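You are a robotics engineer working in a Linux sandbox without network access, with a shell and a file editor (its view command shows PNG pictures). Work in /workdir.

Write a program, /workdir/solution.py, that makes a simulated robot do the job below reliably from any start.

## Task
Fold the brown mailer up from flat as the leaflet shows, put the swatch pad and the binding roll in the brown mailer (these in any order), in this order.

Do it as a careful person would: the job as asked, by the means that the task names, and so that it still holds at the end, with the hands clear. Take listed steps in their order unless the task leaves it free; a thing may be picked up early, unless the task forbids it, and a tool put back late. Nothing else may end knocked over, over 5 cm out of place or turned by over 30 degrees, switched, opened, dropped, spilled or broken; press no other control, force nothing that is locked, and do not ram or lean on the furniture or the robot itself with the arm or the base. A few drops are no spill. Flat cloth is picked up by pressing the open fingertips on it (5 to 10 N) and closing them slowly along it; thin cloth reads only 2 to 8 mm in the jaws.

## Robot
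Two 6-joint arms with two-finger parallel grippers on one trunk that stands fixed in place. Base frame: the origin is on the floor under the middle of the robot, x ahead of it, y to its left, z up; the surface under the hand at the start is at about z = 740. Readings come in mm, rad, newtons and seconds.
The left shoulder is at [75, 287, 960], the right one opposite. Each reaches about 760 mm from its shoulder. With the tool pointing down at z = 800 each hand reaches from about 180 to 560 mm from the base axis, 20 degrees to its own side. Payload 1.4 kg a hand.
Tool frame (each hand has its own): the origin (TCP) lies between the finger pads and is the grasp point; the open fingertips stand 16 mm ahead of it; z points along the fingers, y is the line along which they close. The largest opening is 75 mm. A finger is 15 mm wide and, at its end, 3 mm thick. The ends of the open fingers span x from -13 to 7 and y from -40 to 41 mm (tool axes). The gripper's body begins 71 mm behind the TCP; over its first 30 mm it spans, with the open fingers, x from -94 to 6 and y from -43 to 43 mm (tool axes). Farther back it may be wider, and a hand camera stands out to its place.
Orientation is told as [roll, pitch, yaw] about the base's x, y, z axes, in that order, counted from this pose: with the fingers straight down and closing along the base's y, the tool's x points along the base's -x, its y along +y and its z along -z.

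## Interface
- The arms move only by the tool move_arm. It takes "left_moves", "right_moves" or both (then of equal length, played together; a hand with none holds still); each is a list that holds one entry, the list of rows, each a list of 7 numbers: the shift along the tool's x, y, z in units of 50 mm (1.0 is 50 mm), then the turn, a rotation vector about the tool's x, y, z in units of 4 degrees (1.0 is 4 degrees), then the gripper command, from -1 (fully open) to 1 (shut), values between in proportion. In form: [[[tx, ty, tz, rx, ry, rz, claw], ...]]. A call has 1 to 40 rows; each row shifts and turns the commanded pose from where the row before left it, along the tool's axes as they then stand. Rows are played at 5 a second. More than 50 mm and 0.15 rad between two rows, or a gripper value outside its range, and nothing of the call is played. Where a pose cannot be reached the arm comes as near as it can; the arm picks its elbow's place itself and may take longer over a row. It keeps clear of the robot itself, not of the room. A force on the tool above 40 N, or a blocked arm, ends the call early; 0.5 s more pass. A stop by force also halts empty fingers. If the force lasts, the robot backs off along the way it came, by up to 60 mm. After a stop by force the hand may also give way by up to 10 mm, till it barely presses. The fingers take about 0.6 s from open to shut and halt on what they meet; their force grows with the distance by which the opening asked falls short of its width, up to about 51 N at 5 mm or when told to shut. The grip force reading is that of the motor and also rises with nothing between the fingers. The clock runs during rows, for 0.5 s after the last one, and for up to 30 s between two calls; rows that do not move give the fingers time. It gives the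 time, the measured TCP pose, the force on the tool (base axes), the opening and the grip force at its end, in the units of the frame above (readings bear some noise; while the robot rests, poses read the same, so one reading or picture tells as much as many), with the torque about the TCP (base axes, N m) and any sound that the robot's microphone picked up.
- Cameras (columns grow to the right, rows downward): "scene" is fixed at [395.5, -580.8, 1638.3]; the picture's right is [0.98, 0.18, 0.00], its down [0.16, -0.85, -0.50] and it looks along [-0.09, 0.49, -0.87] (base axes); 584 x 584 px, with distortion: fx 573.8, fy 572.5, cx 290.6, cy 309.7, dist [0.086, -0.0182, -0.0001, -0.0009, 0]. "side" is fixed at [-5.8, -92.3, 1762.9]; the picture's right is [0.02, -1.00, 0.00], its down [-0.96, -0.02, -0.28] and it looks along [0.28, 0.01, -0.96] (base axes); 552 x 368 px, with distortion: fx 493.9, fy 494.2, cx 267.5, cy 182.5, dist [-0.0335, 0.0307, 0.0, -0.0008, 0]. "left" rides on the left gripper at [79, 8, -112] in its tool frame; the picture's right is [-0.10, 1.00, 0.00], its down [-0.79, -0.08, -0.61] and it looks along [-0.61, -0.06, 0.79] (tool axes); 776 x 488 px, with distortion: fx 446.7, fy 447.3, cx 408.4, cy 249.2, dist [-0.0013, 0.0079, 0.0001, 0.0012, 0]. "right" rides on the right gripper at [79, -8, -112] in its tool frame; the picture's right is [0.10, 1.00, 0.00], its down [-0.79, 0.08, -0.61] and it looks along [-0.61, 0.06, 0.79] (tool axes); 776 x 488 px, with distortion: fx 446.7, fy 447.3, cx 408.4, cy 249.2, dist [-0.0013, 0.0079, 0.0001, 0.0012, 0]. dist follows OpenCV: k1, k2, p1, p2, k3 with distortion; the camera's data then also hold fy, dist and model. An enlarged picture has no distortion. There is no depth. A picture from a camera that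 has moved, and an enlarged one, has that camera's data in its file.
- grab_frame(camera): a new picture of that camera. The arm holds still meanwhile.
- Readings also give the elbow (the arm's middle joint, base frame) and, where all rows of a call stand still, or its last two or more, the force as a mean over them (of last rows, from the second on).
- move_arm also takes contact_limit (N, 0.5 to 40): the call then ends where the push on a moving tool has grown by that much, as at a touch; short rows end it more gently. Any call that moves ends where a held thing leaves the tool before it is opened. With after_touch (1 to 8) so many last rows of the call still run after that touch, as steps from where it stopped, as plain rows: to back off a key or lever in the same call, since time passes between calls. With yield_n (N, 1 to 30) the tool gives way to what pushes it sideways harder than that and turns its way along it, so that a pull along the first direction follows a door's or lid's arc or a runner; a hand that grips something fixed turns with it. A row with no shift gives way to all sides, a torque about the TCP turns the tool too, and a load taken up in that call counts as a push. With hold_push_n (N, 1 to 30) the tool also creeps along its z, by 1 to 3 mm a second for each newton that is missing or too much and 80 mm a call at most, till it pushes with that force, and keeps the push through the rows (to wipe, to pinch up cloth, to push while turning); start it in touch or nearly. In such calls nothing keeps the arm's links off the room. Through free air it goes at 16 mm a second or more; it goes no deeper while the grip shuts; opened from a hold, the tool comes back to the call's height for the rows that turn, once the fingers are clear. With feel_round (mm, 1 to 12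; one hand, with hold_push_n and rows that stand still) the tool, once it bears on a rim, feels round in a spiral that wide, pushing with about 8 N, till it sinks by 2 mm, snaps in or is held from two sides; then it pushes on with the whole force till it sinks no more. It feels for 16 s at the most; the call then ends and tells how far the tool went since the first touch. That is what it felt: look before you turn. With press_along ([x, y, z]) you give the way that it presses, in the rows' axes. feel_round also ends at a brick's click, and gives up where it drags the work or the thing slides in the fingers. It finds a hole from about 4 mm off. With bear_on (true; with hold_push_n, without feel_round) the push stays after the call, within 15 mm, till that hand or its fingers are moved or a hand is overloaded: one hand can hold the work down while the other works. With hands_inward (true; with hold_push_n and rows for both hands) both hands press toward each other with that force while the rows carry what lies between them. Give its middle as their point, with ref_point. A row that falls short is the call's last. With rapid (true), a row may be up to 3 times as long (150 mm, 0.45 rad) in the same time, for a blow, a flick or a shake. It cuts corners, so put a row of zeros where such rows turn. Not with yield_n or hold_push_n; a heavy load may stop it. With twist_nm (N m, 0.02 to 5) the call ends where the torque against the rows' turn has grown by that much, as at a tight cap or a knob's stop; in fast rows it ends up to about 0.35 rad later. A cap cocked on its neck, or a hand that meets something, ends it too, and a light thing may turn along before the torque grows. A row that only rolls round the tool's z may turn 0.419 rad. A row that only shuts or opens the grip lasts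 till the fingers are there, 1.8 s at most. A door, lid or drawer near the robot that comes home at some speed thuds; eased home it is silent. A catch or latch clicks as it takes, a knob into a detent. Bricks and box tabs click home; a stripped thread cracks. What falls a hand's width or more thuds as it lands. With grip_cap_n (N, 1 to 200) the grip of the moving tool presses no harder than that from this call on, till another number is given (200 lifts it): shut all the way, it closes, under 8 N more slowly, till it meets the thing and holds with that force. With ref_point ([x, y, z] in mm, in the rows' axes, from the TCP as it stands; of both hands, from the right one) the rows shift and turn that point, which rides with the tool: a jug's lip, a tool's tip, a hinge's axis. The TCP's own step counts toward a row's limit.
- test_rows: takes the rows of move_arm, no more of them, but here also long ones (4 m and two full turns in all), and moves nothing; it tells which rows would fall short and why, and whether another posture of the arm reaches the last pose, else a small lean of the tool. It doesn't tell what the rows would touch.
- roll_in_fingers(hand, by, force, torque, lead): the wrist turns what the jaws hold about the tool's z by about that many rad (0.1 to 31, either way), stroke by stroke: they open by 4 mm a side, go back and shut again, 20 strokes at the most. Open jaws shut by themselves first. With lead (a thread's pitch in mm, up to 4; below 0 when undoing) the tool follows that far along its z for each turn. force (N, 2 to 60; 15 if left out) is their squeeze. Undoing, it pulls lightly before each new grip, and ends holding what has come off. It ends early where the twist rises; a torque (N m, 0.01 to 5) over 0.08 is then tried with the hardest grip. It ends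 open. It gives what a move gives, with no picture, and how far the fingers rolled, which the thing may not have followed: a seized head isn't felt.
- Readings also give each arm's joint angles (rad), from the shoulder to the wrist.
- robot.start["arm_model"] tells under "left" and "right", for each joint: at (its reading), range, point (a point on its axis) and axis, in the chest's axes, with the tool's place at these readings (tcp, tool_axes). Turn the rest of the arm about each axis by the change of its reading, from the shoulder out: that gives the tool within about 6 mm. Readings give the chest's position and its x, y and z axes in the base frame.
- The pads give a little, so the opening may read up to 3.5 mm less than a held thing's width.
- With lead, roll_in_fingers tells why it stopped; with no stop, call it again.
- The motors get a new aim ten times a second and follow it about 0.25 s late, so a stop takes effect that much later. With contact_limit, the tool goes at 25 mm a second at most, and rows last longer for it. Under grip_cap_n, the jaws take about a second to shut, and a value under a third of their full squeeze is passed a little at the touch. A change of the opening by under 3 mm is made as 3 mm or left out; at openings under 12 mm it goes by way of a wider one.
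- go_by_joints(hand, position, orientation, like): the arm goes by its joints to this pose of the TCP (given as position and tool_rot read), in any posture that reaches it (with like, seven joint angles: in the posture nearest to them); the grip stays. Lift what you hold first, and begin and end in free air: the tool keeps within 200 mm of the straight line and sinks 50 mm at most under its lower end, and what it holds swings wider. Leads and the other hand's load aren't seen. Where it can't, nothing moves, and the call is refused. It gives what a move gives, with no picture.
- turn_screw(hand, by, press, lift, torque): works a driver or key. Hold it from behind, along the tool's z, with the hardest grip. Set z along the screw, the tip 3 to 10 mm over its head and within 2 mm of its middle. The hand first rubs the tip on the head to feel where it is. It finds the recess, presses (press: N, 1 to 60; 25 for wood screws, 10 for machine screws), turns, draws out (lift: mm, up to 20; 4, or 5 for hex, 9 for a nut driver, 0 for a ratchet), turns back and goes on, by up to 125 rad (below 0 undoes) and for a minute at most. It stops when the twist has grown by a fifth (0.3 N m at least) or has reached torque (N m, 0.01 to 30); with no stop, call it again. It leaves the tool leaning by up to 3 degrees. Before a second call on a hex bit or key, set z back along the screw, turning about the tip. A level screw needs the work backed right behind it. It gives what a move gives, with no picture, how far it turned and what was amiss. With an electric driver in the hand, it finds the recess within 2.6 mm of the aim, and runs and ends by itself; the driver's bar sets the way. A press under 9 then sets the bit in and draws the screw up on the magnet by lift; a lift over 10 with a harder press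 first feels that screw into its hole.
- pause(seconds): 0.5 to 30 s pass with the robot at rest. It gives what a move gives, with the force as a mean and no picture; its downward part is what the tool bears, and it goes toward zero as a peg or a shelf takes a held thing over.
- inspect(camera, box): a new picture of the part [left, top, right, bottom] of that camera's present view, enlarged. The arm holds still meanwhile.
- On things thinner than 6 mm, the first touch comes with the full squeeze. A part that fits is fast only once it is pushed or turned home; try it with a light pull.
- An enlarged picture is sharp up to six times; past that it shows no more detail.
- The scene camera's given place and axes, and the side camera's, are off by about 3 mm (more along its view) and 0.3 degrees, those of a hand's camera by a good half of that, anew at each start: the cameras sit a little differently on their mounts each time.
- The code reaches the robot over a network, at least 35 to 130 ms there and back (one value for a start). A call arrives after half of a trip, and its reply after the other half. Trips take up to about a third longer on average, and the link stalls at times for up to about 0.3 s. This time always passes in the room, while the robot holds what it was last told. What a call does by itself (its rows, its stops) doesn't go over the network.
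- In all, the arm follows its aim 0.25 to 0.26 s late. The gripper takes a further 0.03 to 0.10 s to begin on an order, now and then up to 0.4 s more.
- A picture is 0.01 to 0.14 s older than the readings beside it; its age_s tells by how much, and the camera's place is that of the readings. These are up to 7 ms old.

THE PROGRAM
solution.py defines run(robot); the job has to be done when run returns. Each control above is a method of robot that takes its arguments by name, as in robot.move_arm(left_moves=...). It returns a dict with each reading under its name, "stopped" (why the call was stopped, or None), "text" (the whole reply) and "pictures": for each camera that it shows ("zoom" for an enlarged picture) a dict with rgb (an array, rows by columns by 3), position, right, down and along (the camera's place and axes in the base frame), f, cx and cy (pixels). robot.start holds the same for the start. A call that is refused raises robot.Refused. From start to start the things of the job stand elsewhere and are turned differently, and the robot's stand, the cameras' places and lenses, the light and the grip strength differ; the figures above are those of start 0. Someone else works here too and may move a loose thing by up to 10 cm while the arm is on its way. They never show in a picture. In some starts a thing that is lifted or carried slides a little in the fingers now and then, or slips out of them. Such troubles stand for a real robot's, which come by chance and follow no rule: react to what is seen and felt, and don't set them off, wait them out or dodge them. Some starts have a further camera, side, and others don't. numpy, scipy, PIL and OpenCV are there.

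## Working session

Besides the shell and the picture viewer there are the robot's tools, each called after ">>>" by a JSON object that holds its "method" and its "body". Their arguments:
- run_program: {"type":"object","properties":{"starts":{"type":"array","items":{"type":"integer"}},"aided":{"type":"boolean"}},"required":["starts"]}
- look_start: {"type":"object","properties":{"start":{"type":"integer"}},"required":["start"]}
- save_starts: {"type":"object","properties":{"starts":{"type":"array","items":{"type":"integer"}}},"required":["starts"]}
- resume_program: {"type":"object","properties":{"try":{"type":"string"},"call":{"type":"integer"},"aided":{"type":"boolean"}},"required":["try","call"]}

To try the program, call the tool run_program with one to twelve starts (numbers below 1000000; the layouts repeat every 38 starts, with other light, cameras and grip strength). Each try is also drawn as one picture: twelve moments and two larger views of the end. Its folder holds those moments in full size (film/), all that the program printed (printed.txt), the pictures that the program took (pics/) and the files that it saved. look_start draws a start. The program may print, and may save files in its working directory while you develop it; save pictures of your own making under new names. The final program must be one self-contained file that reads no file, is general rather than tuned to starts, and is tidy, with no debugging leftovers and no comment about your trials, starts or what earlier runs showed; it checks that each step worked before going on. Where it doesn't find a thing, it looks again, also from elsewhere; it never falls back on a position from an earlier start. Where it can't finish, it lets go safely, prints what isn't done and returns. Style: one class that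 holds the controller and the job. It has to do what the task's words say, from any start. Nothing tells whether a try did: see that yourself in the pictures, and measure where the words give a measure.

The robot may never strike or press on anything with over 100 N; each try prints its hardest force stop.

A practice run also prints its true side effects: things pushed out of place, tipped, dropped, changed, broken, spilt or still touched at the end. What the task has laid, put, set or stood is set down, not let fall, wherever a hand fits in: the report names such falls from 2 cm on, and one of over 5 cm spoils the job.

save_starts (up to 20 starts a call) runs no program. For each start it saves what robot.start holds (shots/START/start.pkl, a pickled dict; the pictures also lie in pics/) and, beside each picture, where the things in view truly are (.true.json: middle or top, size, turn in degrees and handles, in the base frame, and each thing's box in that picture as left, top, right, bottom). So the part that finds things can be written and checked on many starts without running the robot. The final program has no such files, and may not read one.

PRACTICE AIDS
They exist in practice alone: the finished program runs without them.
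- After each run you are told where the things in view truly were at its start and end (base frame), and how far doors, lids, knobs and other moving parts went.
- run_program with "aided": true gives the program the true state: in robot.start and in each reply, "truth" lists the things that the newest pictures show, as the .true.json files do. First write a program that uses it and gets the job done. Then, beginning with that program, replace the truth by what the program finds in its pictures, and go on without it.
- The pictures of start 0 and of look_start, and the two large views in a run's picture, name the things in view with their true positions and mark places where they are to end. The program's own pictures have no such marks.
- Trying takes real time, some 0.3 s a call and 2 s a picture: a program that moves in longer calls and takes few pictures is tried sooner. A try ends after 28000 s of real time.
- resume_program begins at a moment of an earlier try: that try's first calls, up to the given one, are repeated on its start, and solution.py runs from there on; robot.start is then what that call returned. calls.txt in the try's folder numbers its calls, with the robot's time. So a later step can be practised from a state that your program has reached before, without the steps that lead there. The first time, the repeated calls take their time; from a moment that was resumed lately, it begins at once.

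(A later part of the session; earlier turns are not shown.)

```bash
cd /workdir && cat src/e_pack.py src/c_see.py
```

```text
    # ---- Finding and carrying the things

    def right_step(self, point, yaw, roll, lean, opening, **more):
        """A step of the right hand, for a point and a yaw in the base frame."""
        origin, axes, _ = self.frame('right')
        return Step((point - origin) @ axes, tool(self.pose[2] - yaw, roll, lean), opening, **more)

    def grasp(self, name, pose, lean, twist=0, roll=0, slack=12):
        """The step at which the open fingers of the right hand stand round a thing at a pose."""
        _, width, height = THINGS[name]
        level = TABLE + height / 2 + 1 + CARD * self.in_box(pose) + abs(roll) / 2
        return self.right_step(vec(*pose[:2], level), pose[2] + twist, roll, lean, width + slack,
                               ref=(0, 0, 8))

    def in_box(self, pose):
        u, v, _ = (pose - self.pose) @ spin((0, 0, self.pose[2]))
        return abs(u) < 50 and abs(v) < 85

    def glance(self, names, centre, far):
        """Notes where the right hand now sees these things; gives the view and the scores."""
        view, scores = self.sight('right', self.shoot('right')), {}
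        for name, least in names.items():
            pose, scores[name] = seek_thing(view, name, centre, far)
            self.saw(name, pose, scores[name])
            if scores[name] > least:
                self.things[name] = pose
        return view, scores

    def find_things(self, names, least_views=1):
        """Looks over the table and into the mailer till these things are found; gives the views."""
        stands = [self.right_step(vec(x, self.pose[1] - far, TABLE + 170), yaw, 0, lean, JAWS)
                  for x, far, yaw, lean in LOOKOUTS]
        stands.insert(2 if self.angles else len(stands), BOX_VIEW)
        best, views = dict.fromkeys(names, 0.3), []
        for stand in stands:
            self.fly('right', stand)
            view, scores = self.glance(best, (390, self.pose[1] - 220), 310)
            best = {name: max(best[name], scores[name]) for name in names}
            views.append(view)
            if min(best.values()) > 0.6 and len(views) >= least_views:
                break
        for name in names:
            if best[name] <= 0.3:
                raise Trouble(f'the {name} is not to be seen')
        return views

    def footprint(self, name):
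        return moved(FOOTPRINTS[name], self.things[name])

    def surroundings(self, but=None):
        """Points on all that stands up from the table, but for one thing."""
        card = card_points(self.pose, self.angles)
        return cKDTree(np.vstack(
            [card[card[:, 2] > TABLE + 8], piled(self.berth, (15, 35, 55))]
            + [piled(self.footprint(name), (12, THINGS[name][2])) for name in THINGS if name != but]))

    def strain(self, hand, step, around, pose=None):
        """How near the hand comes to its reach, the chest or anything else, at and over a step."""
        balls, radii = hand_balls(step.opening)
        place, turn = self.target(hand, step, pose)
        room = min(self.margin(hand, place + up * UP, turn) for up in (0, 85))
        chest, flange = chest_gap(place, turn), place - turn @ WRIST_TO_TCP
        outward = (flange - self.shoulder(hand)) * (1, 1, 0)
        centres = np.vstack([place + balls @ turn.T, flange + 25 * outward / np.linalg.norm(outward)])
        near = around.query(piled(centres, (0, 30, 60, 85)), distance_upper_bound=66)[0]
        gaps = vec(room / 2, chest, (near.reshape(4, -1) - (*radii, WRIST_MOTOR)).min())
        return (np.maximum(16 - gaps, 0) ** 2).sum() + 1000 * (room < 10 or chest < 3)

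    def rate_spots(self, name, poses, taken, margin=22):
        """How badly a thing would fit at each pose, between these points and the table's edges."""
        points = np.array([moved(FOOTPRINTS[name][::2], pose) for pose in poses])
        slack = np.minimum(taken.query(points + 12 * UP, distance_upper_bound=margin)[0],
                           inset(self.table, points)).min(1)
        return np.maximum(margin - slack, 0) ** 2

    def free_spots(self, name, wish, needed, *wanted):
        """The poses near a wished place at which a thing is out of the way, each with its cost."""
        poses = lattice((220, 10), (220, 10), (90, 30)) + (*wish[:2], 30)
        poses = poses[(poses[:, 0] > 215) & (poses[:, 2] < 120)
                      & (np.linalg.norm(poses[:, :2] - self.shoulder('right')[:2], axis=1) < 540)]
        costs = (np.linalg.norm(poses[:, :2] - wish[:2], axis=1) / 3
                 + 2.5 * self.rate_spots(name, poses, self.surroundings(name)))
        for weight, area in zip((4, 0.4), (needed, *wanted)):
            costs += weight * self.rate_spots(name, poses, cKDTree(area + 12 * UP), 16)
        return [(costs[best], poses[best]) for best in costs.argsort()[:250]]

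    def box_spots(self, name):
        """Poses for a thing in the mailer, each with its cost; the roll goes in the far half."""
        spots = lattice((6, 6), (50 if name == PAD else 8, 8), (60, 15))
        spots += (-3, 0 if name == PAD else 50, 30)
        poses = spots @ spin((0, 0, self.pose[2])).T + self.pose
        costs = self.rate_spots(name, poses, self.surroundings(name))
        return [(costs[best], poses[best]) for best in costs.argsort()[:150]]

    def plan_carry(self, name, spots):
        """The least awkward way to one of the spots: the hand's lean, its grip and the goal."""
        around, pose, plans = self.surroundings(name), self.things[name], []
        grips = list(product((0, -180), (0, -12, 12), (21, 13)) if name == PAD
                     else product(range(-60, 121, 15), [0], (21, 13)))
        for lean in (0, 12, 21, 29, 36):
            takes = [self.strain('right', self.grasp(name, pose, lean, twist, roll, slack), around)
                     + max(abs(pose[2] + twist - 30) - 80, 0) ** 2 / 4 + 5 * (abs(roll) + 21 - slack)
                     for twist, roll, slack in grips]
            puts = [cost + self.strain('right', self.grasp(name, goal, lean), around)
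                    for cost, goal in spots]
            plans.append((min(takes) + min(puts) + lean, lean, grips[np.argmin(takes)],
                          spots[np.argmin(puts)][1]))
        cost, *plan = min(plans)
        self.note(f'plan {cost:.0f} {plan}')
        if cost >= 1000:
            raise Trouble(f'the {name} is out of reach')
        return plan

    def approach(self, name, find_spots):
        """Brings the open hand over a thing; gives the steps that take and put it, and the goal."""
        for _ in range(4):
            lean, grip, goal = self.plan_carry(name, find_spots())
            believed = self.things[name]
            self.fly('right', drawn_back(self.grasp(name, believed, min(lean, 15), grip[0], 0, 21), 80, 10))
            if self.glance({name: 0.4}, believed, 120)[1][name] <= 0.4:
                self.find_things([name])
                continue
            change = self.things[name] - believed
            change[2] = (change[2] + 90) % 180 - 90 if name == PAD else 0
            if np.linalg.norm(change) < 15:
                pose = vec(*self.things[name][:2], believed[2] + change[2])
                return self.grasp(name, pose, lean, *grip), self.grasp(name, goal, lean), goal
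        raise Trouble(f'the hand does not get over the {name}')

    def set_down(self, step):
        """Lowers what the right hand holds till it stands, lets go and draws the hand away."""
        step = step._replace(opening=None)
        self.move('right', drawn_back(step, 0, 22)._replace(speed=15), carrying=True)
        higher = self.land('right', step)
        self.note(f'down {higher:.0f}')
        if higher > 15:
            raise Trouble('something is in the way')
        self.grip('right', self.width('right') + 12, grip_cap_n=200)
        self.move('right', drawn_back(step, 0, 30)._replace(speed=10), drawn_back(step, 0, 75))

    def carry(self, name, find_spots, height):
        """Takes a thing, lifts it that high, sets it down at a spot and looks if it lies there."""
        take, put, goal = self.approach(name, find_spots)
        start, end = (drawn_back(step, 0, height)._replace(opening=0) for step in (take, put))
        there, back = self.round_lid('right', start, end), self.round_lid('right', end, start)
        self.move('right', drawn_back(take, 0, 40), take._replace(speed=8), take)
        self.note('at')
        if self.tip('right', take.ref)[2] > take.point[2] + 9:
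            raise Trouble(f'the fingers have come down on the {name}')
        self.grip('right', 0, grip_cap_n=25)
        self.note('grip')
        if not 20 < self.width('right') < THINGS[name][1] + 8:
            raise Trouble(f'the {name} is not between the fingers')
        try:
            self.move('right', start._replace(speed=12), carrying=True)
            self.travel('right', *there, carrying=True)
            self.note('over')
            self.set_down(put)
        except Trouble:
            if self.opening['right'] == 0 and self.width('right') > 20:
                self.move('right', Step(vec(*self.tip('right')[:2], start.point[2])), carrying=True)
                self.travel('right', *back, carrying=True)
                self.set_down(take)
            raise
        self.things[name] = goal * (1, 1, name == PAD)
        self.move('right', self.within_reach('right', drawn_back(put, 60, 40)))
        if self.glance({name: 0.3}, goal, 40)[1][name] <= 0.3:
            raise Trouble(f'the {name} is not where it was put')

    def try_carry(self, name, find_spots, height):
        try:
            self.carry(name, find_spots, height)
        except Trouble as trouble:
            self.note(f'TROUBLE {trouble}')
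            self.grip('right', JAWS, grip_cap_n=200)
            self.withdraw('right')
            self.find_things(THINGS)

    # ---- Making room

    def way_to(self, goal):
        """The poses through which the mailer slides to a goal."""
        length = np.linalg.norm((goal - self.pose) * (1, 1, 3))
        return np.linspace(self.pose, goal, int(length / 15) + 2)[1:]

    def drawback(self, pose):
        """How badly a pose suits the folding, the way there included."""
        x, y, yaw = pose
        way = np.linspace(self.pose, pose, 4)[1:]
        reach = ((x - 417) / 14) ** 2 + ((y - 130) / 95) ** 4 + ((yaw - 8.5 - y / 70) / 4) ** 2
        clutter = (nearness(HIGH_SWEEP, pose, self.clutter, 15).sum()
                   + sum(nearness(BLANK, each, self.clutter, 8).sum() for each in way))
        overhang = np.maximum(12 - inset(self.table, moved(FOOTING, pose)), 0)
        in_the_way = sum(any(nearness(area, each, self.footprint(name), 9).any() for area, each
                             in zip((BLANK, BLANK, LOW_SWEEP, SIDE_SWEEP), (*way, pose)))
                         for name in THINGS)
        return (reach + clutter / 25 + (overhang ** 2).sum() / 30 + in_the_way
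                + np.linalg.norm((pose - self.pose) * (1, 1, 3)) / 300)

    def clear_way(self, needed, *wanted):
        """Moves the things off a needed area, and off a wanted one too if there is room."""
        for name in [*THINGS] * 3:
            def spots():
                return self.free_spots(name, self.things[name], needed, *wanted)

            blocking = cKDTree(needed).query(self.footprint(name))[0].min() < 8
            if blocking and spots()[0][0] < 700:
                self.try_carry(name, spots, 42)

    def slide(self, steps, goal):
        """Slides the mailer to a pose under the fingertips that stand on it at these steps."""
        pushes, way = {}, self.way_to(goal)
        for hand, step in steps.items():
            course = self.target(hand, step, goal)[0] - self.target(hand, step)[0]
            pushes[hand] = 3 * course @ self.frame(hand)[1] / max(np.linalg.norm(course), 8) - 8 * UP
        for leg in ([self.pose], *np.array_split(way, len(way) // 4 + 1), [goal] * 3, [goal] * 3):
            orders = {hand: [] for hand in steps}
            for self.pose in leg:
                for hand, step in steps.items():
                    orders[hand] += self.straight(hand, [step._replace(push=pushes[hand])])
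            self.play(orders)
            self.note('slid')
            for hand, step in steps.items():
                pushes[hand] += np.clip(self.bearing(hand) - 20, 0, 8) * UP
                if (self.pose == goal).all():
                    pushes[hand] += np.clip(self.lack(hand, step) * (1, 1, 0), -3, 3)

    def drag(self, goal):
        """Drags the flat blank to a pose with the shut fingers of both hands."""
        around = self.surroundings()
        options = [Step(vec(*spot, CARD + lean / 10), tool(yaw, 0, lean), 0) for spot in DRAG_SPOTS
                   for yaw in (0, -30, -60, -90) for lean in (10, 22, 34)]

        def awkwardness(hand, step):
            return sum(self.strain(hand, step, around, pose) - step.point[1] / 10 + 500 * (
                inset(self.table, self.frame(hand, pose)[0] + self.frame(hand, pose)[1] @ step.point)
                < 15) for pose in (self.pose, goal))

        steps = {hand: min(options, key=partial(awkwardness, hand)) for hand in HANDS}
        self.note(f'drag {goal} {[(s.point, round(awkwardness(h, s))) for h, s in steps.items()]}')
        self.play({hand: self.swing(hand, drawn_back(step, 0, 75)) for hand, step in steps.items()})
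        steps = {hand: drawn_back(step, 0, self.land(hand, step)) for hand, step in steps.items()}
        self.slide(steps, goal)
        self.play({hand: self.straight(hand, [step._replace(push=-5 * UP, rows=2),
                                              drawn_back(step, 0, 12)._replace(speed=6),
                                              drawn_back(step, 0, 80)])
                   for hand, step in steps.items()})
        self.play({hand: self.swing(hand, self.within_reach(hand, OVERVIEW)) for hand in HANDS})
        self.look('left', anywhere=True)

    def make_room(self):
        """Learns where everything is, and brings the blank to where both hands can fold it."""
        views = self.survey()
        self.park('left')
        views += self.find_things(THINGS, 3)
        self.table, self.clutter, self.berth = map_table(
            views, np.vstack([moved(BLANK.data, self.pose), *map(self.footprint, THINGS)]))

    def place_blank(self):
        for attempt in range(5):
            goal = min(lattice((21, 7), (120, 10), (5, 2.5)) + (410, 135, 10.5), key=self.drawback)
            self.note(f'pose {self.pose} {self.drawback(self.pose):.1f} goal {goal} {self.drawback(goal):.1f}')
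            if self.drawback(self.pose) < self.drawback(goal) + 1.2 + attempt:
                self.home = self.pose
                self.clear_way(moved(LOW_SWEEP.data, self.pose), moved(SIDE_SWEEP.data, self.pose))
                return self.park('right')
            way = [moved(BLANK.data, pose) for pose in self.way_to(goal)]
            self.clear_way(np.vstack([*way, moved(LOW_SWEEP.data, goal)]),
                           moved(SIDE_SWEEP.data, goal))
            self.drag(goal)
        raise Trouble('the blank does not follow the fingers')

    # ---- The job

    def clear_right_side(self):
        self.hold('left', 'right side')
        self.find_things(THINGS)
        self.clear_way(moved(SIDE_SWEEP.data, self.pose), moved(PACKING_ROOM, self.packing_pose()))
        self.fly('right', OVERVIEW)

    def packing_pose(self):
        return vec(self.pose[0], min(self.pose[1], 115), self.pose[2])

    def hand_over(self):
        """Slides the box to where the right hand reaches into it, and takes the left hand away."""
        goal = self.packing_pose()
        if self.pose[1] > goal[1] + 15:
            self.hold('left', 'right side')
            self.clear_way(moved(PACKING_ROOM, goal))
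            self.fly('right', Step((-70, 330, 150), OVERVIEW.turn))
            self.home = goal
            self.slide({'left': Step(vec(*self.tip('left')))}, goal)
        self.unhold()
        self.review('left')
        self.travel('left', self.within_reach('left', Step((-70, 310, 170), OVERVIEW.turn)))
        self.review('right')

    def pack(self, name):
        """Puts a thing in the mailer; from an awkward place, by way of a handier one."""
        def spots():
            handy = self.free_spots(name, self.pose - (60, 230, 0), card_points(self.pose, self.angles))
            return self.box_spots(name) + [(cost + 400 * 3 ** attempt, pose) for cost, pose in handy]

        for attempt in range(6):
            self.try_carry(name, spots, 82)
            if self.in_box(self.things[name]):
                return
        raise Trouble(f'the {name} does not get into the mailer')

    def check_contents(self):
        """Looks from above whether both things lie in the mailer, and packs what does not."""
        self.fly('right', BOX_VIEW)
        scores = self.glance(dict.fromkeys(THINGS, 0.3), self.pose, 110)[1]
        for name in THINGS:
            if scores[name] <= 0.3:
                self.find_things([name])
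            if not self.in_box(self.things[name]):
                self.pack(name)
        self.fly('right', BOX_VIEW)

    def steps(self):
        bend, mend = partial(partial, self.bend), partial(partial, self.mend)
        return {
            'finding the mailer and the things': self.make_room,
            'placing the blank': self.place_blank,
            'creasing the front wall': bend('left', self.crease_wall, 'front', 10),
            'creasing the back wall': bend('left', self.crease_wall, 'back', 8, 'back'),
            'lifting the lid': bend('left', self.lift_lid, 'back', 45, 'back'),
            'raising the back wall': bend('left', self.raise_back_wall, 'back', 80, 'back'),
            'lifting the front wall': bend('right', self.lift_front_wall, 'front', 40, 'front'),
            'raising the front wall': bend('right', self.raise_front_wall, 'front', 78, 'right ears'),
            **{f'folding the {hand} {wall} ear in': partial(self.turn_ear_in, hand, wall, hold)
               for hand, hold in (('right', 'right ears'), ('left', 'left side'))
               for wall in ('back', 'front')},
            **{f'squaring the {wall} wall': partial(self.square, wall, 84) for wall in ('back', 'front')},
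            'raising the left side': bend('left', self.raise_side, 'left outer', 25, 'left side'),
            'locking the left side': partial(self.close_side, 'left'),
            'making room for the right side': self.clear_right_side,
            **{f'checking the {ear}': mend('right', self.fold_ear, ear, 76, 'right side')
               for ear in ('right back ear', 'right front ear')},
            'raising the right side': bend('right', self.raise_side, 'right outer', 25, 'right side'),
            'locking the right side': partial(self.close_side, 'right'),
            'bringing the box into reach': self.hand_over,
            **{f'packing the {name}': partial(self.pack, name) for name in THINGS},
            'checking the contents': self.check_contents}

    def persist(self, step, attempts=10):
        """Tries a step a few times; after a mishap the hands let go and look afresh."""
        self.clicks = 0
        for attempt in range(attempts):
            try:
                if attempt:
                    self.recover()
                    if self.table is not None:
                        self.review(HANDS[attempt % 2 == 0])
                return step()
            except (Trouble, self.robot.Refused) as trouble:
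                self.note(f'TROUBLE {trouble}')
                reason = trouble
        raise Trouble(reason)

    def mend(self, *how):
        """Touches a crease up if that can be done; the job goes on either way."""
        try:
            self.persist(partial(self.touch_up, *how), 2)
        except Trouble:
            self.recover()
            self.review('left')

    def work(self):
        """Does the job's steps in their order, and tells which are left if one fails."""
        steps = self.steps()
        try:
            for name, step in list(steps.items()):
                self.persist(step)
                del steps[name]
        except Trouble as trouble:
            print(f'Stopped: {trouble}. Not done: {"; ".join(steps)}.')
            self.recover()

    def stages(self):
        return [partial(self.persist, step) for step in self.steps().values()]

    def note(self, text):
        pass

    def saw(self, *a):
        pass
    # ---- Seeing

    def picture(self, camera):
        return self.robot.grab_frame(camera=camera)['pictures'][camera]

    def shoot(self, hand):
        """The arm's posture, and a picture of the hand's camera placed in the tool's frame."""
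        view = view_of(self.picture(hand))
        position, axes = self.mount[hand]
        turn = view.axes.T @ axes
        return (self.posture(hand, view.position - turn @ position, turn, self.push[hand]),
                view._replace(position=position, axes=axes))

    def sight(self, hand, shot, errors=None):
        """The view of a shot, from where the camera truly was."""
        errors = self.errors[hand] if errors is None else errors
        place, turn = self.corrected(hand, shot[0], errors)
        mount = nudged(shot[1], errors[24:])
        return mount._replace(position=place + turn @ mount.position, axes=mount.axes @ turn.T)

    def within_reach(self, hand, step):
        """The step, drawn lower or toward the hand's shoulder as far as its reach asks."""
        origin, axes, _ = self.frame(hand)
        home = ((self.shoulder(hand) + (150, 0, 0) - origin) @ axes - step.point) * (1, 1, 0)
        for back in np.arange(0, 1, 0.05):
            for height in (step.point[2], min(step.point[2], 130)):
                nearer = step._replace(point=vec(*step.point[:2], height) + back * home)
                if self.room(hand, [nearer]) > 20 and chest_gap(*self.target(hand, nearer)) > -10:
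                    return nearer
        raise Trouble(f'the {hand} hand cannot get above the mailer')

    def find_blank(self):
        """The blank's rough pose: from the fixed cameras if they show it, else from the hands."""
        def best_of(pictures):
            return max((seek_mailer(view_of(picture), vec(360, 100, 0), {}, 230, 60)
                        for picture in pictures), key=lambda found: found[1])

        pose, score = best_of(picture for name, picture in self.robot.start['pictures'].items()
                              if name not in HANDS)
        for v in (260, 120):
            if score > 0.25:
                break
            self.pose = vec(360, 0, 0)
            self.play({hand: self.swing(hand, Step((-60, v, 230), tool(-35))) for hand in HANDS})
            pose, score = best_of(map(self.picture, ('scene', *HANDS)))
        if score < 0.15:
            raise Trouble('the flat mailer is not to be seen')
        return pose

    def survey(self):
        """Views the blank from many postures, to learn its pose and both arms' errors."""
        blank = self.find_blank()
        self.pose = vec(max(blank[0], 380), blank[1], np.clip(blank[2], 5, 15))
        shots = []
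        for point, turn in SURVEY:
            step = Step(point, tool(*turn))
            self.play({hand: self.swing(hand, self.within_reach(hand, step)) for hand in HANDS})
            shots += [(hand, self.shoot(hand)) for hand in HANDS]
        fits = [align(seek_camera(self.sight(hand, shot), blank), blank, {}, (3, 15), (0, 0), {},
                      (20, 12, 6, 3)) for hand, shot in shots]
        blank = self.calibrate(blank, shots, [fit.edges for fit in fits])
        edges = [find_edges(self.sight(hand, shot), blank, {}, 5) for hand, shot in shots]
        self.pose = self.calibrate(blank, shots, edges)
        return [self.sight(hand, shot) for hand, shot in shots]

    def calibrate(self, blank, shots, edges):
        """Fits both arms' errors and the blank's pose to the edges found in the shots."""
        used = [(hand, shot, found) for (hand, shot), found in zip(shots, edges)
                if len(found.chosen) > 50]
        if min(sum(hand == each for each, _, _ in used) for hand in HANDS) < 5:
            raise Trouble('the hands do not see enough of the blank')
        doubt = np.r_[20, 20, 3, ARM_ERRORS, ARM_ERRORS]

        def unpack(x):
            return blank + (x * doubt)[:3], dict(zip(HANDS, np.split((x * doubt)[3:], 2)))

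        def misses(x):
            pose, errors = unpack(x)
            return 0.3 * np.concatenate([x] + [
                misfit(self.sight(hand, shot, errors[hand]), pose, {}, found)
                for hand, shot, found in used])

        start = np.r_[0, 0, 0, self.errors['left'], self.errors['right']] / doubt
        result = least_squares(misses, start, loss='soft_l1', f_scale=0.3, max_nfev=15)
        if np.median(abs(result.fun[len(doubt):])) > 0.3 * 2.5:
            raise Trouble('the pictures of the blank do not agree')
        pose, self.errors = unpack(result.x)
        for hand in HANDS:
            self.aim[hand] = self.true_pose(hand)
        return pose

    def look(self, hand, *creases, locate=True, anywhere=False):
        """Brings these creases' angles, and the mailer's pose, up to date from a new picture."""
        view = self.sight(hand, self.shoot(hand))
        fit = read_mailer(view, self.pose, self.angles, creases)
        agreed = agreement(*fit[:3])
        if locate and agreed < (0.78 if anywhere else 0.6):
            for angles in (self.angles, {**self.angles, **self.known}):
                pose = seek_mailer(view, self.pose, angles, 120, 30)[0]
                other = read_mailer(view, pose, angles, creases)
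                if agreement(*other[:3]) > max(agreed + 0.1, 0.7) and len(other.edges.chosen) > 25:
                    fit, agreed, self.angles = other, agreement(*other[:3]), dict(angles)
            if anywhere and agreed < 0.4:
                raise Trouble('the mailer does not look as it should')
            if not anywhere and np.linalg.norm(fit.pose - self.pose) > 15:
                raise Trouble('the mailer has moved')
        self.angles.update({crease: fit.angles[crease] for crease in creases})
        if locate and len(fit.edges.chosen) > 25:
            self.pose = fit.pose
            self.angles.update({wall: fit.angles[wall] for wall in ('front', 'back')
                                if fit.angle_doubt.get(wall, 9) < 1.5})
        self.known = dict(self.angles)
        return fit
```

```bash
cd /workdir && cat src/a_head.py src/harness.py src/fine.py
```

```text
"""Folds the mailer up from its flat blank and packs the swatch pad and the binding roll.

Lengths are in mm, forces in N and angles in degrees, except for joint angles. Moves are
written in the mailer's frame: u toward the lid, v toward the moving hand's own side, z up.
"""
import re
from collections import namedtuple
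from contextlib import suppress
from functools import lru_cache, partial
from itertools import cycle, product

import cv2
import numpy as np
from scipy.optimize import least_squares
from scipy.spatial import ConvexHull, cKDTree
from scipy.spatial.transform import Rotation

HANDS = ('left', 'right')
SIDE = {'left': 1, 'right': -1}
OTHER = {'left': 'right', 'right': 'left'}
TABLE = 740.0
TABLE_COLOUR, CARD_COLOUR = (82, 102, 123), (184, 154, 119)
CARD = 2.8
JAWS = 75.0
UP = np.array([0.0, 0.0, 1.0])
TIP = (0, 0, 16)
FINGERS_DOWN = np.diag([-1.0, 1.0, -1.0])

# The arm: link lengths, joint ranges, the motors' stiffness (N m / rad) and the joints' sag
# beyond the motors (degrees / N m).
UPPER_ARM, FOREARM, FOREARM_KINK, WRIST = 264.0, 252.2, 0.2408, 74.0
WRIST_TO_TCP, WRIST_MOTOR = np.array([43.8, 0.0, 166.4]), 50.0
JOINT_MIN = np.array([-2.58, -1.53, 0.035, -1.535, -1.535, -2.059])
JOINT_MAX = np.array([2.58, 2.05, 3.05, 1.535, 1.535, 2.059])
STIFFNESS = np.array([300.0, 330.0, 400.0, 17.0, 15.0, 9.0])
SAG = np.array([0.07, 0.075, 0.02, 0.55, 0.7, 0.7])

# A hand may not come nearer to the robot than this x while it is below this z.
CHEST_FRONT, CHEST_TOP = 162.0, 876.0

# The likely size of each error of an arm: joint zeros, sag and play of the joints,
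# turn and shift of the arm's foot, turn and shift of the hand's camera.
ARM_ERRORS = np.r_[[2.5] * 6, 1e-3, 0.02, 0.03, 0.2, 0.25, 0.2, [1e-3] * 3, 0.3, 0.2, 0.2,
                   1, 1, 0.4, 6, 6, 5, [0.2] * 3, 1.5, 1.5, 2]

# The places, and the tool's yaw, roll and lean, from which the hands view the flat blank.
SURVEY = (((-30, 150, 170), (0, 0, -5)), ((0, 160, 110), (0, -12, 20)),
          ((-10, 120, 100), (0, 35, 10)), ((40, 120, 120), (40, 45, -10)),
          ((0, 140, 150), (35, 10, 0)), ((10, 90, 120), (-10, 20, 35)),
          ((-10, 140, 150), (-45, 0, 5)), ((-40, 110, 100), (-80, -15, 30)),
          ((0, 130, 120), (-95, -45, 5)), ((40, 140, 110), (-90, 20, 0)),
          ((20, 170, 170), (-85, 0, -10)))

# How a hand sweeps an ear in: the ear's angle, the tool's yaw, roll and lean, and the place of
# the fingertips along and up the ear.
EAR_PATHS = {
    ('left', 'back'): ((-44, 77, 40, -18, 52, 39), (0, 36, 50, -4, 48, 36), (50, 30, 57, 6, 43, 25),
                       (100, 24, 52, 22, 40, 24), (158, 37, 52, 30, 41, 23)),
    ('right', 'back'): ((-40, 91, 41, -18, 52, 41), (0, 83, 31, -13, 48, 39),
                        (50, 72, 29, -19, 43, 25), (100, 38, 51, -4, 40, 24),
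                        (158, 37, 52, 30, 41, 23)),
    ('left', 'front'): ((-32, 79, 7, -39, 50, 24), (0, 66, 21, -34, 47, 22),
                        (50, 33, 26, -33, 43, 22), (100, 53, 23, -34, 40, 23),
                        (158, 62, 3, -41, 41, 22)),
    ('right', 'front'): ((-32, -98, -33, 34, 51, 22), (0, -107, -44, 31, 48, 22),
                         (50, -111, -36, 34, 43, 22), (100, -64, 18, 42, 41, 22),
                         (158, -86, 16, 48, 41, 22))}

# From where the right hand looks for the things: x, how far right of the mailer, yaw and lean.
LOOKOUTS = ((390, 290, 90, -25), (330, 330, 0, -12), (400, 400, 60, -10), (290, 230, 90, -15),
            (450, 300, 110, -10))

# Where a fingertip may press on the flat blank to drag it.
DRAG_SPOTS = ((-93, 92), (-90, 130), (-35, 132), (0, 92), (35, 132), (92, 130), (93, 92))

# The things to pack, in the order in which they go in: length, width and height.
ROLL, PAD = 'binding roll', 'swatch pad'
THINGS = {ROLL: (54, 54, 32), PAD: (93, 53, 25)}

# One waypoint: the tool point `ref` goes to `point`, and the tool pushes there with `push`.
Step = namedtuple('Step', 'point turn opening push ref speed rows',
                  defaults=(None, None, (0, 0, 0), TIP, 30, 1))
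Order = namedtuple('Order', 'place turn opening')
Push = namedtuple('Push', 'force ref')
NO_PUSH = Push(np.zeros(3), np.zeros(3))
Panel = namedtuple('Panel', 'parent hinge axis corners')
View = namedtuple('View', 'position axes focal centre dist colour card table')
Edges = namedtuple('Edges', 'chosen flat pixels across')
Fit = namedtuple('Fit', 'view pose angles edges pose_doubt angle_doubt')


class Trouble(Exception):
    """A step did not work."""


def vec(*values):
    return np.array(values, float)


def spin(vector):
    """The rotation matrix of a rotation vector in degrees."""
    return cv2.Rodrigues(np.radians(np.asarray(vector, float)))[0]


def spin_of(matrix):
    return Rotation.from_matrix(matrix).as_rotvec(degrees=True)


def tool(yaw, roll=0, lean=0):
    """Fingers down, then leaned toward the camera, rolled toward the +y finger and yawed."""
    return spin((0, 0, yaw)) @ spin((-roll, 0, 0)) @ spin((0, -lean, 0)) @ FINGERS_DOWN


OVERVIEW = Step((-70, 220, 150), tool(-20, 5, 8))
BESIDE_LID = Step((40, 225, 140), tool(-10, 20, 10))
BOX_VIEW = Step((-20, 185, 165), tool(-90), JAWS)
WALL_VIEWS = {'front': Step((-35, 205, 135), tool(-90, 0, 5), JAWS),
              'back': Step((-50, 205, 135), tool(-90, 0, 5), 0)}

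# How one hand pins the floor while the other works.
HOLDS = {'back': Step(vec(-26, 55, 5), tool(-100, -50, 8), 0, vec(0, 0, -18)),
         'front': Step(vec(-12, 40, 5), tool(-10, 0, 20), 50, vec(-4, 0, -24)),
         'right ears': Step(vec(26, 40, 5), tool(-8, 0, 37), 50, vec(-4, 0, -24)),
         'left side': Step(vec(15, 40, 5), tool(-32, 0, 42), 50, vec(0, 0, -22)),
         'right side': Step(vec(8, 36, 5), tool(-20, 0, 36), 50, vec(0, 0, -22))}


def drawn_back(step, far, up):
    """The step, taken back along the fingers and raised."""
    return step._replace(point=step.point - far * step.turn[:, 2] + up * UP)


def blend(x, table):
    """Interpolates the rows of a table whose first column is x."""
    table = np.array(table, float)
    return np.array([np.interp(x, table[:, 0], column) for column in table[:, 1:].T])


def joint_room(q):
    """How far (mm at the tool) the joints are from their ends."""
    return 200 * np.minimum(q - JOINT_MIN, JOINT_MAX - q).min()


def subdivide(orders):
    """The orders, with more put between them wherever one row of move_arm would be too long."""
    close = orders[:1]
    for last, order in zip(orders, orders[1:]):
        shift, swing = order.place - last.place, spin_of(last.turn.T @ order.turn)
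        count = int(max(np.linalg.norm(shift) / 49, np.linalg.norm(swing) / 8.5)) + 1
        close += [Order(last.place + shift * part, last.turn @ spin(swing * part), order.opening)
                  for part in np.arange(1, count) / count] + [order]
    return close


def row_between(last, order):
    return np.r_[(order.place - last.place) @ last.turn / 50, spin_of(last.turn.T @ order.turn) / 4,
                 np.clip(1 - 2 * order.opening / JAWS, -1, 1)].round(7).tolist()


def inside(corners, points):
    """Which points lie in a convex polygon."""
    edges = np.roll(corners, -1, 0) - corners
    sides = (edges[:, 0] * (points[..., None, 1] - corners[:, 1])
             - edges[:, 1] * (points[..., None, 0] - corners[:, 0]))
    return (sides >= 0).all(-1) | (sides <= 0).all(-1)


def mailer_panels():
    """The panels of the flat blank, each with the hinge that joins it to its parent."""
    def across(*half):
        return np.array(half + tuple((u, -v) for u, v in half[::-1]), float)

    panels = {
        'floor': Panel(None, None, None, across((-64, 103.3), (64, 103.3))),
        'front': Panel('floor', (-64, 0), (0, 1), across((-122, 101.4), (-64, 101.4))),
        'back': Panel('floor', (64, 0), (0, -1), across((64, 101.4), (122, 101.4))),
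        'lid': Panel('back', (122, 0), (0, -1), across((122, 93), (247, 93))),
        'tuck': Panel('lid', (247, 0), (0, -1),
                      across((247, 88), (278, 88), (288, 85), (295.5, 77), (299, 65)))}
    ear = [(67, 100), (120, 100), (117.7, 135), (104, 161), (70, 161), (67, 157)]
    wing = [(126, 92), (129, 104), (138, 117), (155, 129.5), (178, 142), (223, 142), (240, 92)]
    for hand, s in SIDE.items():
        for name, parent, hinge, corners in (
                ('front ear', 'front', 100, [(-u, v) for u, v in ear]),
                ('back ear', 'back', 100, ear),
                ('wing', 'lid', 92, wing),
                ('outer', 'floor', 103.3,
                 [(-65.4, 103.3), (65.4, 103.3), (65.4, 161.3), (-65.4, 161.3)]),
                ('top', f'{hand} outer', 161.3,
                 [(-65.4, 161.3), (65.4, 161.3), (62, 168), (-62, 168)]),
                ('inner', f'{hand} top', 168, [(-62, 168), (62, 168), (58.7, 225), (-58.7, 225)]),
                ('back tab', f'{hand} inner', 225,
                 [(22, 225), (47, 225), (45.5, 228), (23.5, 228)]),
                ('front tab', f'{hand} inner', 225,
                 [(-22, 225), (-47, 225), (-45.5, 228), (-23.5, 228)])):
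            panels[f'{hand} {name}'] = Panel(parent, (0, s * hinge), (s, 0),
                                             np.array(corners) * (1.0, s))
    return panels


PANELS = mailer_panels()


def fold(angles):
    """Each panel's turn and shift from the flat blank, for the given crease angles."""
    frames = {'floor': (np.eye(3), np.zeros(3))}
    for name, panel in list(PANELS.items())[1:]:
        turn = spin(vec(*panel.axis, 0) * angles.get(name, 0))
        hinge = vec(*panel.hinge, CARD / 2)
        parent_turn, parent_shift = frames[panel.parent]
        frames[name] = parent_turn @ turn, parent_shift + parent_turn @ (hinge - turn @ hinge)
    return frames


def touch(names, angles, spot, turn):
    """Where the tip is when the shut fingers bear on the panels' outside, over a flat spot."""
    back = np.arange(66.0)
    half = np.interp(back, (0, 10, 25, 45, 65), (2.5, 4, 7, 14, 22))
    finger = np.vstack([np.c_[x, y, -back] for x in (5.5 + 0 * back, -6 - back)
                        for y in (half, -half)])
    panel_turn, panel_shift = fold(angles)[names[0]]
    finger = finger @ turn.T @ panel_turn + (*spot, 0)
    over = np.any([inside(PANELS[name].corners, finger) for name in names], 0)
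    return panel_turn @ (*spot, -finger[over, 2].max()) + panel_shift


import pickle, glob, builtins, time, traceback, os
np.set_printoptions(precision=1,suppress=True,linewidth=200)
def print(*a):
    with open('notes.txt','a') as f: builtins.print(*a,file=f)
TN={'tuck flap':'tuck','front wall':'front','back wall':'back','lid':'lid'}
for _s in HANDS:
    for _n,_k in [('outer wall','outer'),('wall top','top'),('inner wall','inner'),('front ear','front ear'),('back ear','back ear'),('lid wing','wing')]: TN[f'{_s} {_n}']=f'{_s} {_k}'
MID={'floor':(0,0),'back':(92.9,0),'front':(-92.9,0),'lid':(184.3,0)}
for _s,_k in SIDE.items(): MID.update({_s+' back ear':(91.8,128.4*_k),_s+' front ear':(-91.8,128.4*_k),_s+' inner':(0,196.4*_k),_s+' outer':(0,132.4*_k),_s+' top':(0,164.8*_k),_s+' wing':(186.1,113.4*_k)})
def short(n): return n if ' ' not in n else n[0].upper()+''.join(w[0] for w in n.split()[1:])
def truth_of(truth):
    C={};an={}
    for t in truth or []:
        if t['name'].startswith('brown') and 'centre' in t:
            n=TN.get(t['name'][13:],'floor');C[n]=t['centre']
            if 'now' in t: an[n]=t['now']
            if n=='floor': fl=t
    return C,an
def plain(x):
    if hasattr(x,'_fields'): return {'__nt':type(x).__name__,'v':[plain(a) for a in x]}
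    if isinstance(x,dict): return {k:plain(v) for k,v in x.items()}
    if isinstance(x,(list,tuple)): return type(x)(plain(v) for v in x)
    return x.copy() if isinstance(x,np.ndarray) else x
def unplain(x):
    if isinstance(x,dict): return globals()[x['__nt']](*map(unplain,x['v'])) if '__nt' in x else {k:unplain(v) for k,v in x.items()}
    if isinstance(x,(list,tuple)): return type(x)(unplain(v) for v in x)
    return x
class Spy:
    def __init__(s,robot): s.r=robot;s.start=robot.start;s.angles={};s.C={};s.T={};s.feed(robot.start)
    def feed(s,r):
        if r.get('truth'):
            s.C,an=truth_of(r['truth']);s.angles.update(an);s.T.update({t['name']:t for t in r['truth']})
        return r
    def pose(s):
        F=fold(s.angles);ks=[k for k in MID if k in s.C and abs((F[k][0]@vec(*MID[k],1.4)+F[k][1])[2]+740-s.C[k][2])<2.5]
        if len(ks)<3: return None
        a=np.array([(F[k][0]@vec(*MID[k],1.4)+F[k][1])[:2] for k in ks]);b=np.array([s.C[k][:2] for k in ks]);a0,b0=a-a.mean(0),b-b.mean(0)
        y=np.degrees(np.arctan2((a0[:,0]*b0[:,1]-a0[:,1]*b0[:,0]).sum(),(a0*b0).sum()))
        return np.r_[b.mean(0)-spin((0,0,y))[:2,:2]@a.mean(0),y]
    def __getattr__(s,n):
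        f=getattr(s.r,n);return (lambda **k:s.feed(f(**k))) if callable(f) and n!='Refused' else f
class Dev(MailerJob):
    gauge=None;use_truth=False
    def __init__(s,robot):
        if robot.start['clock']>0: robot.start={**robot.start,**robot.pause(seconds=.5),'pictures':pickle.load(open('/workdir/shots/0/start.pkl','rb'))['pictures']}
        super().__init__(Spy(robot));s.log=[];s.states={};s.hand='left';s.seen={}
    KEEP=('stages','lastpic','robot','reading','log','states','seen')
    def checkpoint(s,i):
        s.states[i]=dict({k:plain(v) for k,v in s.__dict__.items() if k not in s.KEEP and not callable(v)},_spy=(dict(s.robot.angles),dict(s.robot.T)),_clock=s.reading['clock'],_pos=[s.read_pose(h)[0] for h in HANDS])
        pickle.dump(s.states,open('states.pkl','wb'));print(f'== stage {i} at {s.reading["clock"]:.1f}')
    def restore(s,t0):
        for f in sorted(glob.glob('/workdir/runs/*/states.pkl'))[::-1]:
            S=pickle.load(open(f,'rb'))
            for i,d in sorted(S.items()):
                if abs(d['_clock']-t0)<2.5 and sum(np.linalg.norm(p-s.read_pose(h)[0]) for p,h in zip(d['_pos'],HANDS))<3:
                    s.__dict__.update({k:unplain(v) for k,v in d.items() if k[0]!='_' and k!='use_truth'});s.robot.angles={**d['_spy'][0],**s.robot.angles};s.robot.T={**d['_spy'][1],**s.robot.T}
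                    s.home=s.home if s.home.any() else s.pose;s.order={h:Order(*o[:2],s.opening[h]) for h,o in s.order.items()};s.states={k:v for k,v in S.items() if k<i};print('resumed',f,i);return i
        raise SystemExit('no state')
    def picture(s,c):
        s.lastpic=super().picture(c);return s.lastpic
    def shoot(s,hand):
        shot=super().shoot(hand);p=s.lastpic;v=s.sight(hand,shot)
        s.log.append(dict(cam=hand,pic=p,tag=f"{s.reading['clock']:.0f}",posture=shot[0],mount=shot[1][:2],view=v[:2],pose=s.pose.copy(),angles=dict(s.angles),tpose=s.tpose(),tangles=dict(s.robot.angles),T=dict(s.robot.T),clock=s.reading['clock'],reading={k:v for k,v in s.reading.items() if k not in('pictures','text','truth')}))
        return shot
    def tpose(s):
        t=s.robot.pose()
        return t if t is None or s.gauge is None else s.gauged(t)
    def gauged(s,t): return (t-s.gauge[0])@spin((0,0,s.gauge[1][2]-s.gauge[0][2])).T+s.gauge[1]
    def saw(s,name,pose,score):
        t=s.robot.T.get(name);e=''
        if t and s.gauge is not None:
            e=pose-s.gauged(vec(*t['centre'][:2],t.get('yaw',0)));e[2]=(e[2]+90)%180-90 if name==PAD else 0;e=f"err{e.round().astype(int)} z{t['centre'][2]:.0f}"+f" tilt{t.get('tilt')}"*bool(t.get('tilt'))
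        print(f'   saw{len(s.log)-1} {name[-4:]} {pose.round().astype(int)} {score:.2f} {e}')
    def play(s,rows,**k):
        s.hand=list(rows)[0];super().play(rows,**k)
    def survey(s):
        t=time.process_time();r=super().survey();tp=s.robot.pose()
        if tp is not None: s.gauge=tp,s.pose.copy()
        print('survey',s.pose,'gauge',None if tp is None else s.pose-tp,'cpu',round(time.process_time()-t));return r
    def note(s,text):
        h=s.hand;_,ax,_=s.frame(h);an=s.robot.angles;tp=s.tpose()
        ch=' '.join(f'{short(k)}={v:.0f}' for k,v in an.items() if abs(v-s.seen.get(k,0))>=1.5);s.seen.update({k:v for k,v in an.items() if abs(v-s.seen.get(k,0))>=1.5})
        mv='' if tp is None or np.abs((tp-s.pose)/(2.5,2.5,1)).max()<1 else f'M{np.r_[(tp-s.pose)[:2]@spin((0,0,tp[2]))[:2,:2],tp[2]-s.pose[2]].round().astype(int)}'
        if s.robot.C.get('floor',(0,0,0))[2]>743: mv+=f" UP{s.robot.C['floor'][2]-741:.0f}"
        err=(s.true_pose(h)[0]+s.true_pose(h)[1]@TIP-s.aim[h][0]-s.aim[h][1]@TIP)@ax
        f=lambda a:','.join(f'{x:.0f}' for x in a)
        o=vec(*s.reading[HANDS[h=='left']+'_wrist_force'])
        if np.linalg.norm(o)>28 or 8<np.linalg.norm(o)<11: mv+=f' H({f(o)})'
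        print(f"[{s.reading['clock']:.0f}] {text}: {h[0]}({f(s.tip(h))}) e({f(err)}) F({f(vec(*s.reading[h+'_wrist_force'])@ax)}) g{s.width(h):.0f}/{s.reading[h+'_finger_force']:.0f} {ch} {mv} {'CLICK'*s.reading['text'].count('click')}".replace('-0,','0,').replace('-0)','0)'))
    def look(s,hand,*creases,**k):
        f=super().look(hand,*creases,**k);s.hand=hand;s.log[-1].update(creases=creases,k=k);tp=s.tpose()
        s.note(f"look{len(s.log)-1} n{len(f.edges.chosen)} a{agreement(*f[:3]):.2f} "+' '.join(f'{short(c)}:{s.angles[c]:.0f}/{s.robot.angles.get(c,0):.0f}' for c in creases))
        return f
def run(robot):
    t0=robot.start['clock'];j=Dev(robot);first=j.restore(t0) if t0>0 else 0
    try:
        setup(j)
        for i,st in enumerate(j.stages()):
            if first<=i<=LAST: j.checkpoint(i);st()
        j.checkpoint(min(LAST+1,i+1))
    except Exception as e:
        tb=traceback.extract_tb(e.__traceback__);print('EXC',type(e).__name__,str(e)[:200],[f'{t.name}:{t.lineno}' for t in tb[1:]][:6])
        for j.hand in HANDS: j.note('end')
    pickle.dump(plain(j.log),open('log.pkl','wb'))
def use_fine(j):
    def fine(t):
        a=j.robot.angles;h=j.hand;_,ax,m=j.frame(h);R=ax.T@j.true_pose(h)[1]@m
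        f=lambda a:','.join(f'{x:.0f}' for x in a)
        print(f"{t}({f(j.tip(h))})r{np.degrees(np.arcsin(-R[1,2])):.0f} F({f(vec(*j.reading[h+'_wrist_force'])@ax)}) g{j.width(h):.0f}/{j.reading[h+'_finger_force']:.0f} "+' '.join(f'{c}{a.get(k,0):.0f}' for c,k in zip(('o','t','i','fe','be','F','B'),(h+' outer',h+' top',h+' inner',h+' front ear',h+' back ear','front','back'))),'CLICK'*j.reading['text'].count('click'))
    j.note=fine
```

```bash
cd /workdir && ls runs/124_start7 | head -20; W=170 ./st.sh 124_start7 21 24 | head -70; cat st.sh s.sh
```

```text
calls.txt
film
film.png
log.pkl
notes.txt
pics
printed.txt
solution.py
states.pkl
== stage 21 at 1513.4
[1516] slid: l(7,37,12) F(-3,5,17) g50/0 
[1517] slid: l(10,37,12) F(-2,6,15) g49/0 M[10 9 2] 
[1518] slid: l(9,36,13) F(0,7,11) g50/0 M[13 15 4] 
[1520] slid: l(8,36,13) F(-3,6,15) g49/0 M[13 14 4] 
[1521] slid: l(8,36,13) F(-2,4,16) g49/0 M[13 14 4] 
[1526] look95 n224 a0.97 : l(-67,211,151) F(0,1,-1) g50/0 M[3 1 0] 
[1528] look96 n209 a0.99 : r(-72,219,147) F(-4,0,0) g0/39 M[2 3 0] 
== stage 22 at 1528.0
[1528] plan 124 [29, (60, 0, 21), array([409.3, 166.3, 63.6])]: r(-72,219,147) F(-4,0,0) g0/39 M[2 3 0] 
 saw97 roll [292 -31 0] 0.86 err[ 2 -2 0] z756
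[1536] at: r(-181,104,8) F(1,-1,1) g75/0 M[1 3 0] 
[1539] grip: r(-181,104,8) F(1,-1,0) g53/25 M[1 3 0] 
[1545] over: r(-6,-46,93) F(-6,4,-1) g53/24 M[1 3 0] 
[1553] down -2: r(-5,-48,11) F(0,0,6) g53/25 M[0 3 0] 
 saw98 roll [413 176 0] 0.80 err[4 3 0] z759
== stage 23 at 1557.5
[1558] plan 54 [29, (0, 0, 21), array([438.7, 98.1, 18.6])]: r(-27,-25,104) F(4,-3,1) g65/0 lid=-2 M[-3 4 -3] 
 saw99 pad [290 83 80] 0.51 err[ -1 17 -10] z766 tilt90
[1567] plan 54 [29, (0, 0, 21), array([438.7, 98.1, 18.6])]: r(-148,14,94) F(2,-2,0) g74/0 M[-3 4 -3] 
 saw100 pad [294 89 104] 0.45 err[ 3 23 14] z766 tilt90
[1573] plan 54 [29, (0, 0, 21), array([438.7, 98.1, 18.6])]: r(-157,15,91) F(3,-2,-1) g74/0 M[-3 4 -3] 
 saw101 pad [288 81 88] 0.52 err[-3 15 -2] z766 tilt90
[1578] plan 54 [29, (0, 0, 21), array([438.7, 98.1, 18.6])]: r(-145,11,92) F(-3,2,0) g74/0 M[-3 4 -3] 
 saw102 pad [292 89 76] 0.45 err[ 1 23 -14] z766 tilt90
[1589] at: r(-142,-11,7) F(-1,0,2) g74/0 M[-3 4 -3] 
[1592] grip: r(-143,-11,6) F(0,0,0) g25/22 M[-3 4 -3] 
[1598] over: r(-2,31,91) F(-3,2,0) g24/25 M[30 89 -4] 
[1604] down 36: r(22,19,46) F(-10,4,34) g24/25 M[ 59 104 -1] 
[1614] down 18: r(-144,-13,24) F(-10,10,32) g24/24 M[ 56 102 -2] 
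[1614] TROUBLE something is in the way: r(-144,-13,24) F(-10,10,32) g24/24 M[ 56 102 -2] 
 saw103 roll [ 80 -401 0] 0.00 err[-352 -682 0] z759
 saw103 pad [ 80 -401 0] -0.00 err[-204 -471 -75] z766 tilt90
 saw104 roll [ 526 -401 0] 0.00 err[ 94 -682 0] z759
 saw104 pad [ 600 -211 90] 0.00 err[ 316 -281 15] z766 tilt90
 saw105 roll [ 80 -401 0] 0.00 err[-352 -682 0] z759
 saw105 pad [ 368 -125 40] 0.28 err[ 84 -195 -35] z766 tilt90
 saw106 roll [ 562 -387 0] 0.08 err[ 130 -668 0] z759
 saw106 pad [274 117 90] 0.37 err[-10 47 15] z766 tilt90
 saw107 roll [ 80 -401 0] 0.00 err[-352 -682 0] z759
 saw107 pad [302 71 40] 0.28 err[ 18 1 -35] z766 tilt90
 saw108 roll [ 80 -401 0] 0.00 err[-352 -682 0] z759
 saw108 pad [284 71 40] 0.45 err[ 0 1 -35] z766 tilt90
[1635] TROUBLE the binding roll is not to be seen: r(-76,291,168) F(-3,1,-1) g75/0 M[ 56 102 -2] 
[1640] look109 n135 a0.99 : l(-133,113,152) F(0,-1,0) g50/0 M[ 0 -3 0] 
[1640] plan 400 [0, (0, 0, 21), array([393.9, 16.6, -60. ])]: l(-133,113,152) F(0,-1,0) g50/0 M[ 0 -3 0] 
 saw110 pad [292 79 88] 0.51 err[ 8 9 13] z766 tilt90
[1646] plan 400 [0, (0, 0, 21), array([393.9, 16.6, -60. ])]: r(-215,118,96) F(3,-3,-2) g75/0 M[ 0 -3 0] 
 saw111 pad [284 81 64] 0.52 err[ 0 11 -11] z766 tilt90
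[1652] plan 400 [0, (0, 0, 21), array([393.9, 16.6, -60. ])]: r(-204,111,96) F(5,-2,0) g75/0 M[ 0 -3 0] 
 saw112 pad [290 79 88] 0.51 err[ 6 9 13] z766 tilt90
[1657] plan 400 [0, (0, 0, 21), array([393.9, 16.6, -60. ])]: r(-212,106,94) F(2,-3,0) g75/0 M[ 0 -3 0] 
 saw113 pad [284 79 60] 0.51 err[ 0 9 -15] z766 tilt90
[1662] TROUBLE the hand does not get over the swatch pad: r(-207,111,96) F(-3,3,0) g75/0 M[ 0 -3 0] 
 saw114 roll [ 80 -283 0] 0.00 err[-352 -565 0] z759
 saw114 pad [306 47 10] 0.04 err[ 22 -23 -65] z766 tilt90
 saw115 roll [ 80 -283 0] 0.00 err[-352 -565 0] z759
 saw115 pad [288 85 60] 0.47 err[ 4 15 -15] z766 tilt90
 saw116 roll [436 245 0] 0.27 err[ 4 -37 0] z759
 saw116 pad [288 67 50] 0.33 err[ 4 -3 -25] z766 tilt90
 saw117 roll [ 80 -283 0] 0.00 err[-352 -565 0] z759
 saw117 pad [278 107 70] 0.49 err[-6 37 -5] z766 tilt90
 saw118 roll [ 80 -283 0] 0.00 err[-352 -565 0] z759
 saw118 pad [288 85 60] 0.48 err[ 4 15 -15] z766 tilt90
 saw119 roll [ 80 -283 0] 0.00 err[-352 -565 0] z759
 saw119 pad [326 75 150] 0.05 err[42 5 75] z766 tilt90
[1681] TROUBLE the binding roll is not to be seen: r(-92,284,130) F(-4,2,-1) g75/0 M[ 0 -3 0] 
[1686] look120 n222 a0.99 : r(-101,239,148) F(3,0,1) g75/0 
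[1686] plan 412 [12, (0, 0, 21), array([395.3, 11.7, 0. ])]: r(-101,239,148) F(3,0,1) g75/0 
 saw121 pad [296 89 88] 0.40 err[12 19 13] z766 tilt90
#!/bin/bash
# st.sh RUN_START FIRST LAST [exclude-regex]: notes of these stages
awk -v a=$2 -v b=$3 '/== stage/{s=$3} s>=a&&s<=b' runs/$1/notes.txt | grep -v -E "${4:-^$}" | sed -E 's/ e\([^)]*\)//; s/leg \[[^]]*\] \[[^]]*\]/leg/; s/ +/ /g' | cut -c1-${W:-110}
#!/bin/bash
# s.sh RUN: troubles and stages
for d in runs/$1*; do echo "## $d $(tail -c 300 $d/printed.txt | tr '\n' ' ' | cut -c1-150)"; grep -E "TROUBLE|EXC|== stage" $d/notes.txt | sed -E 's/ e\([^)]*\)//; s/\(the readings are from after the stop\); the commanded pose is now the measured one//; s/the force on the tool passed its limit//; s/a move ended early//; s/the crease of the (.*) panel does not stay folded.*/\1 not folded/; s/TROUBLE //; s/ F\([^)]*\)//' | awk '/== stage/{st=$3;t=$5;next}{print "  s" st " " substr($0,1,130)} END{print "  last stage " st " at " t}' | awk '{k=$1 $3 $4 $5 $6 $7; if(k==p){n++; if(n<3) print} else {if(n>2) print "   ... x" n; n=1; print}; p=k}'; done
```

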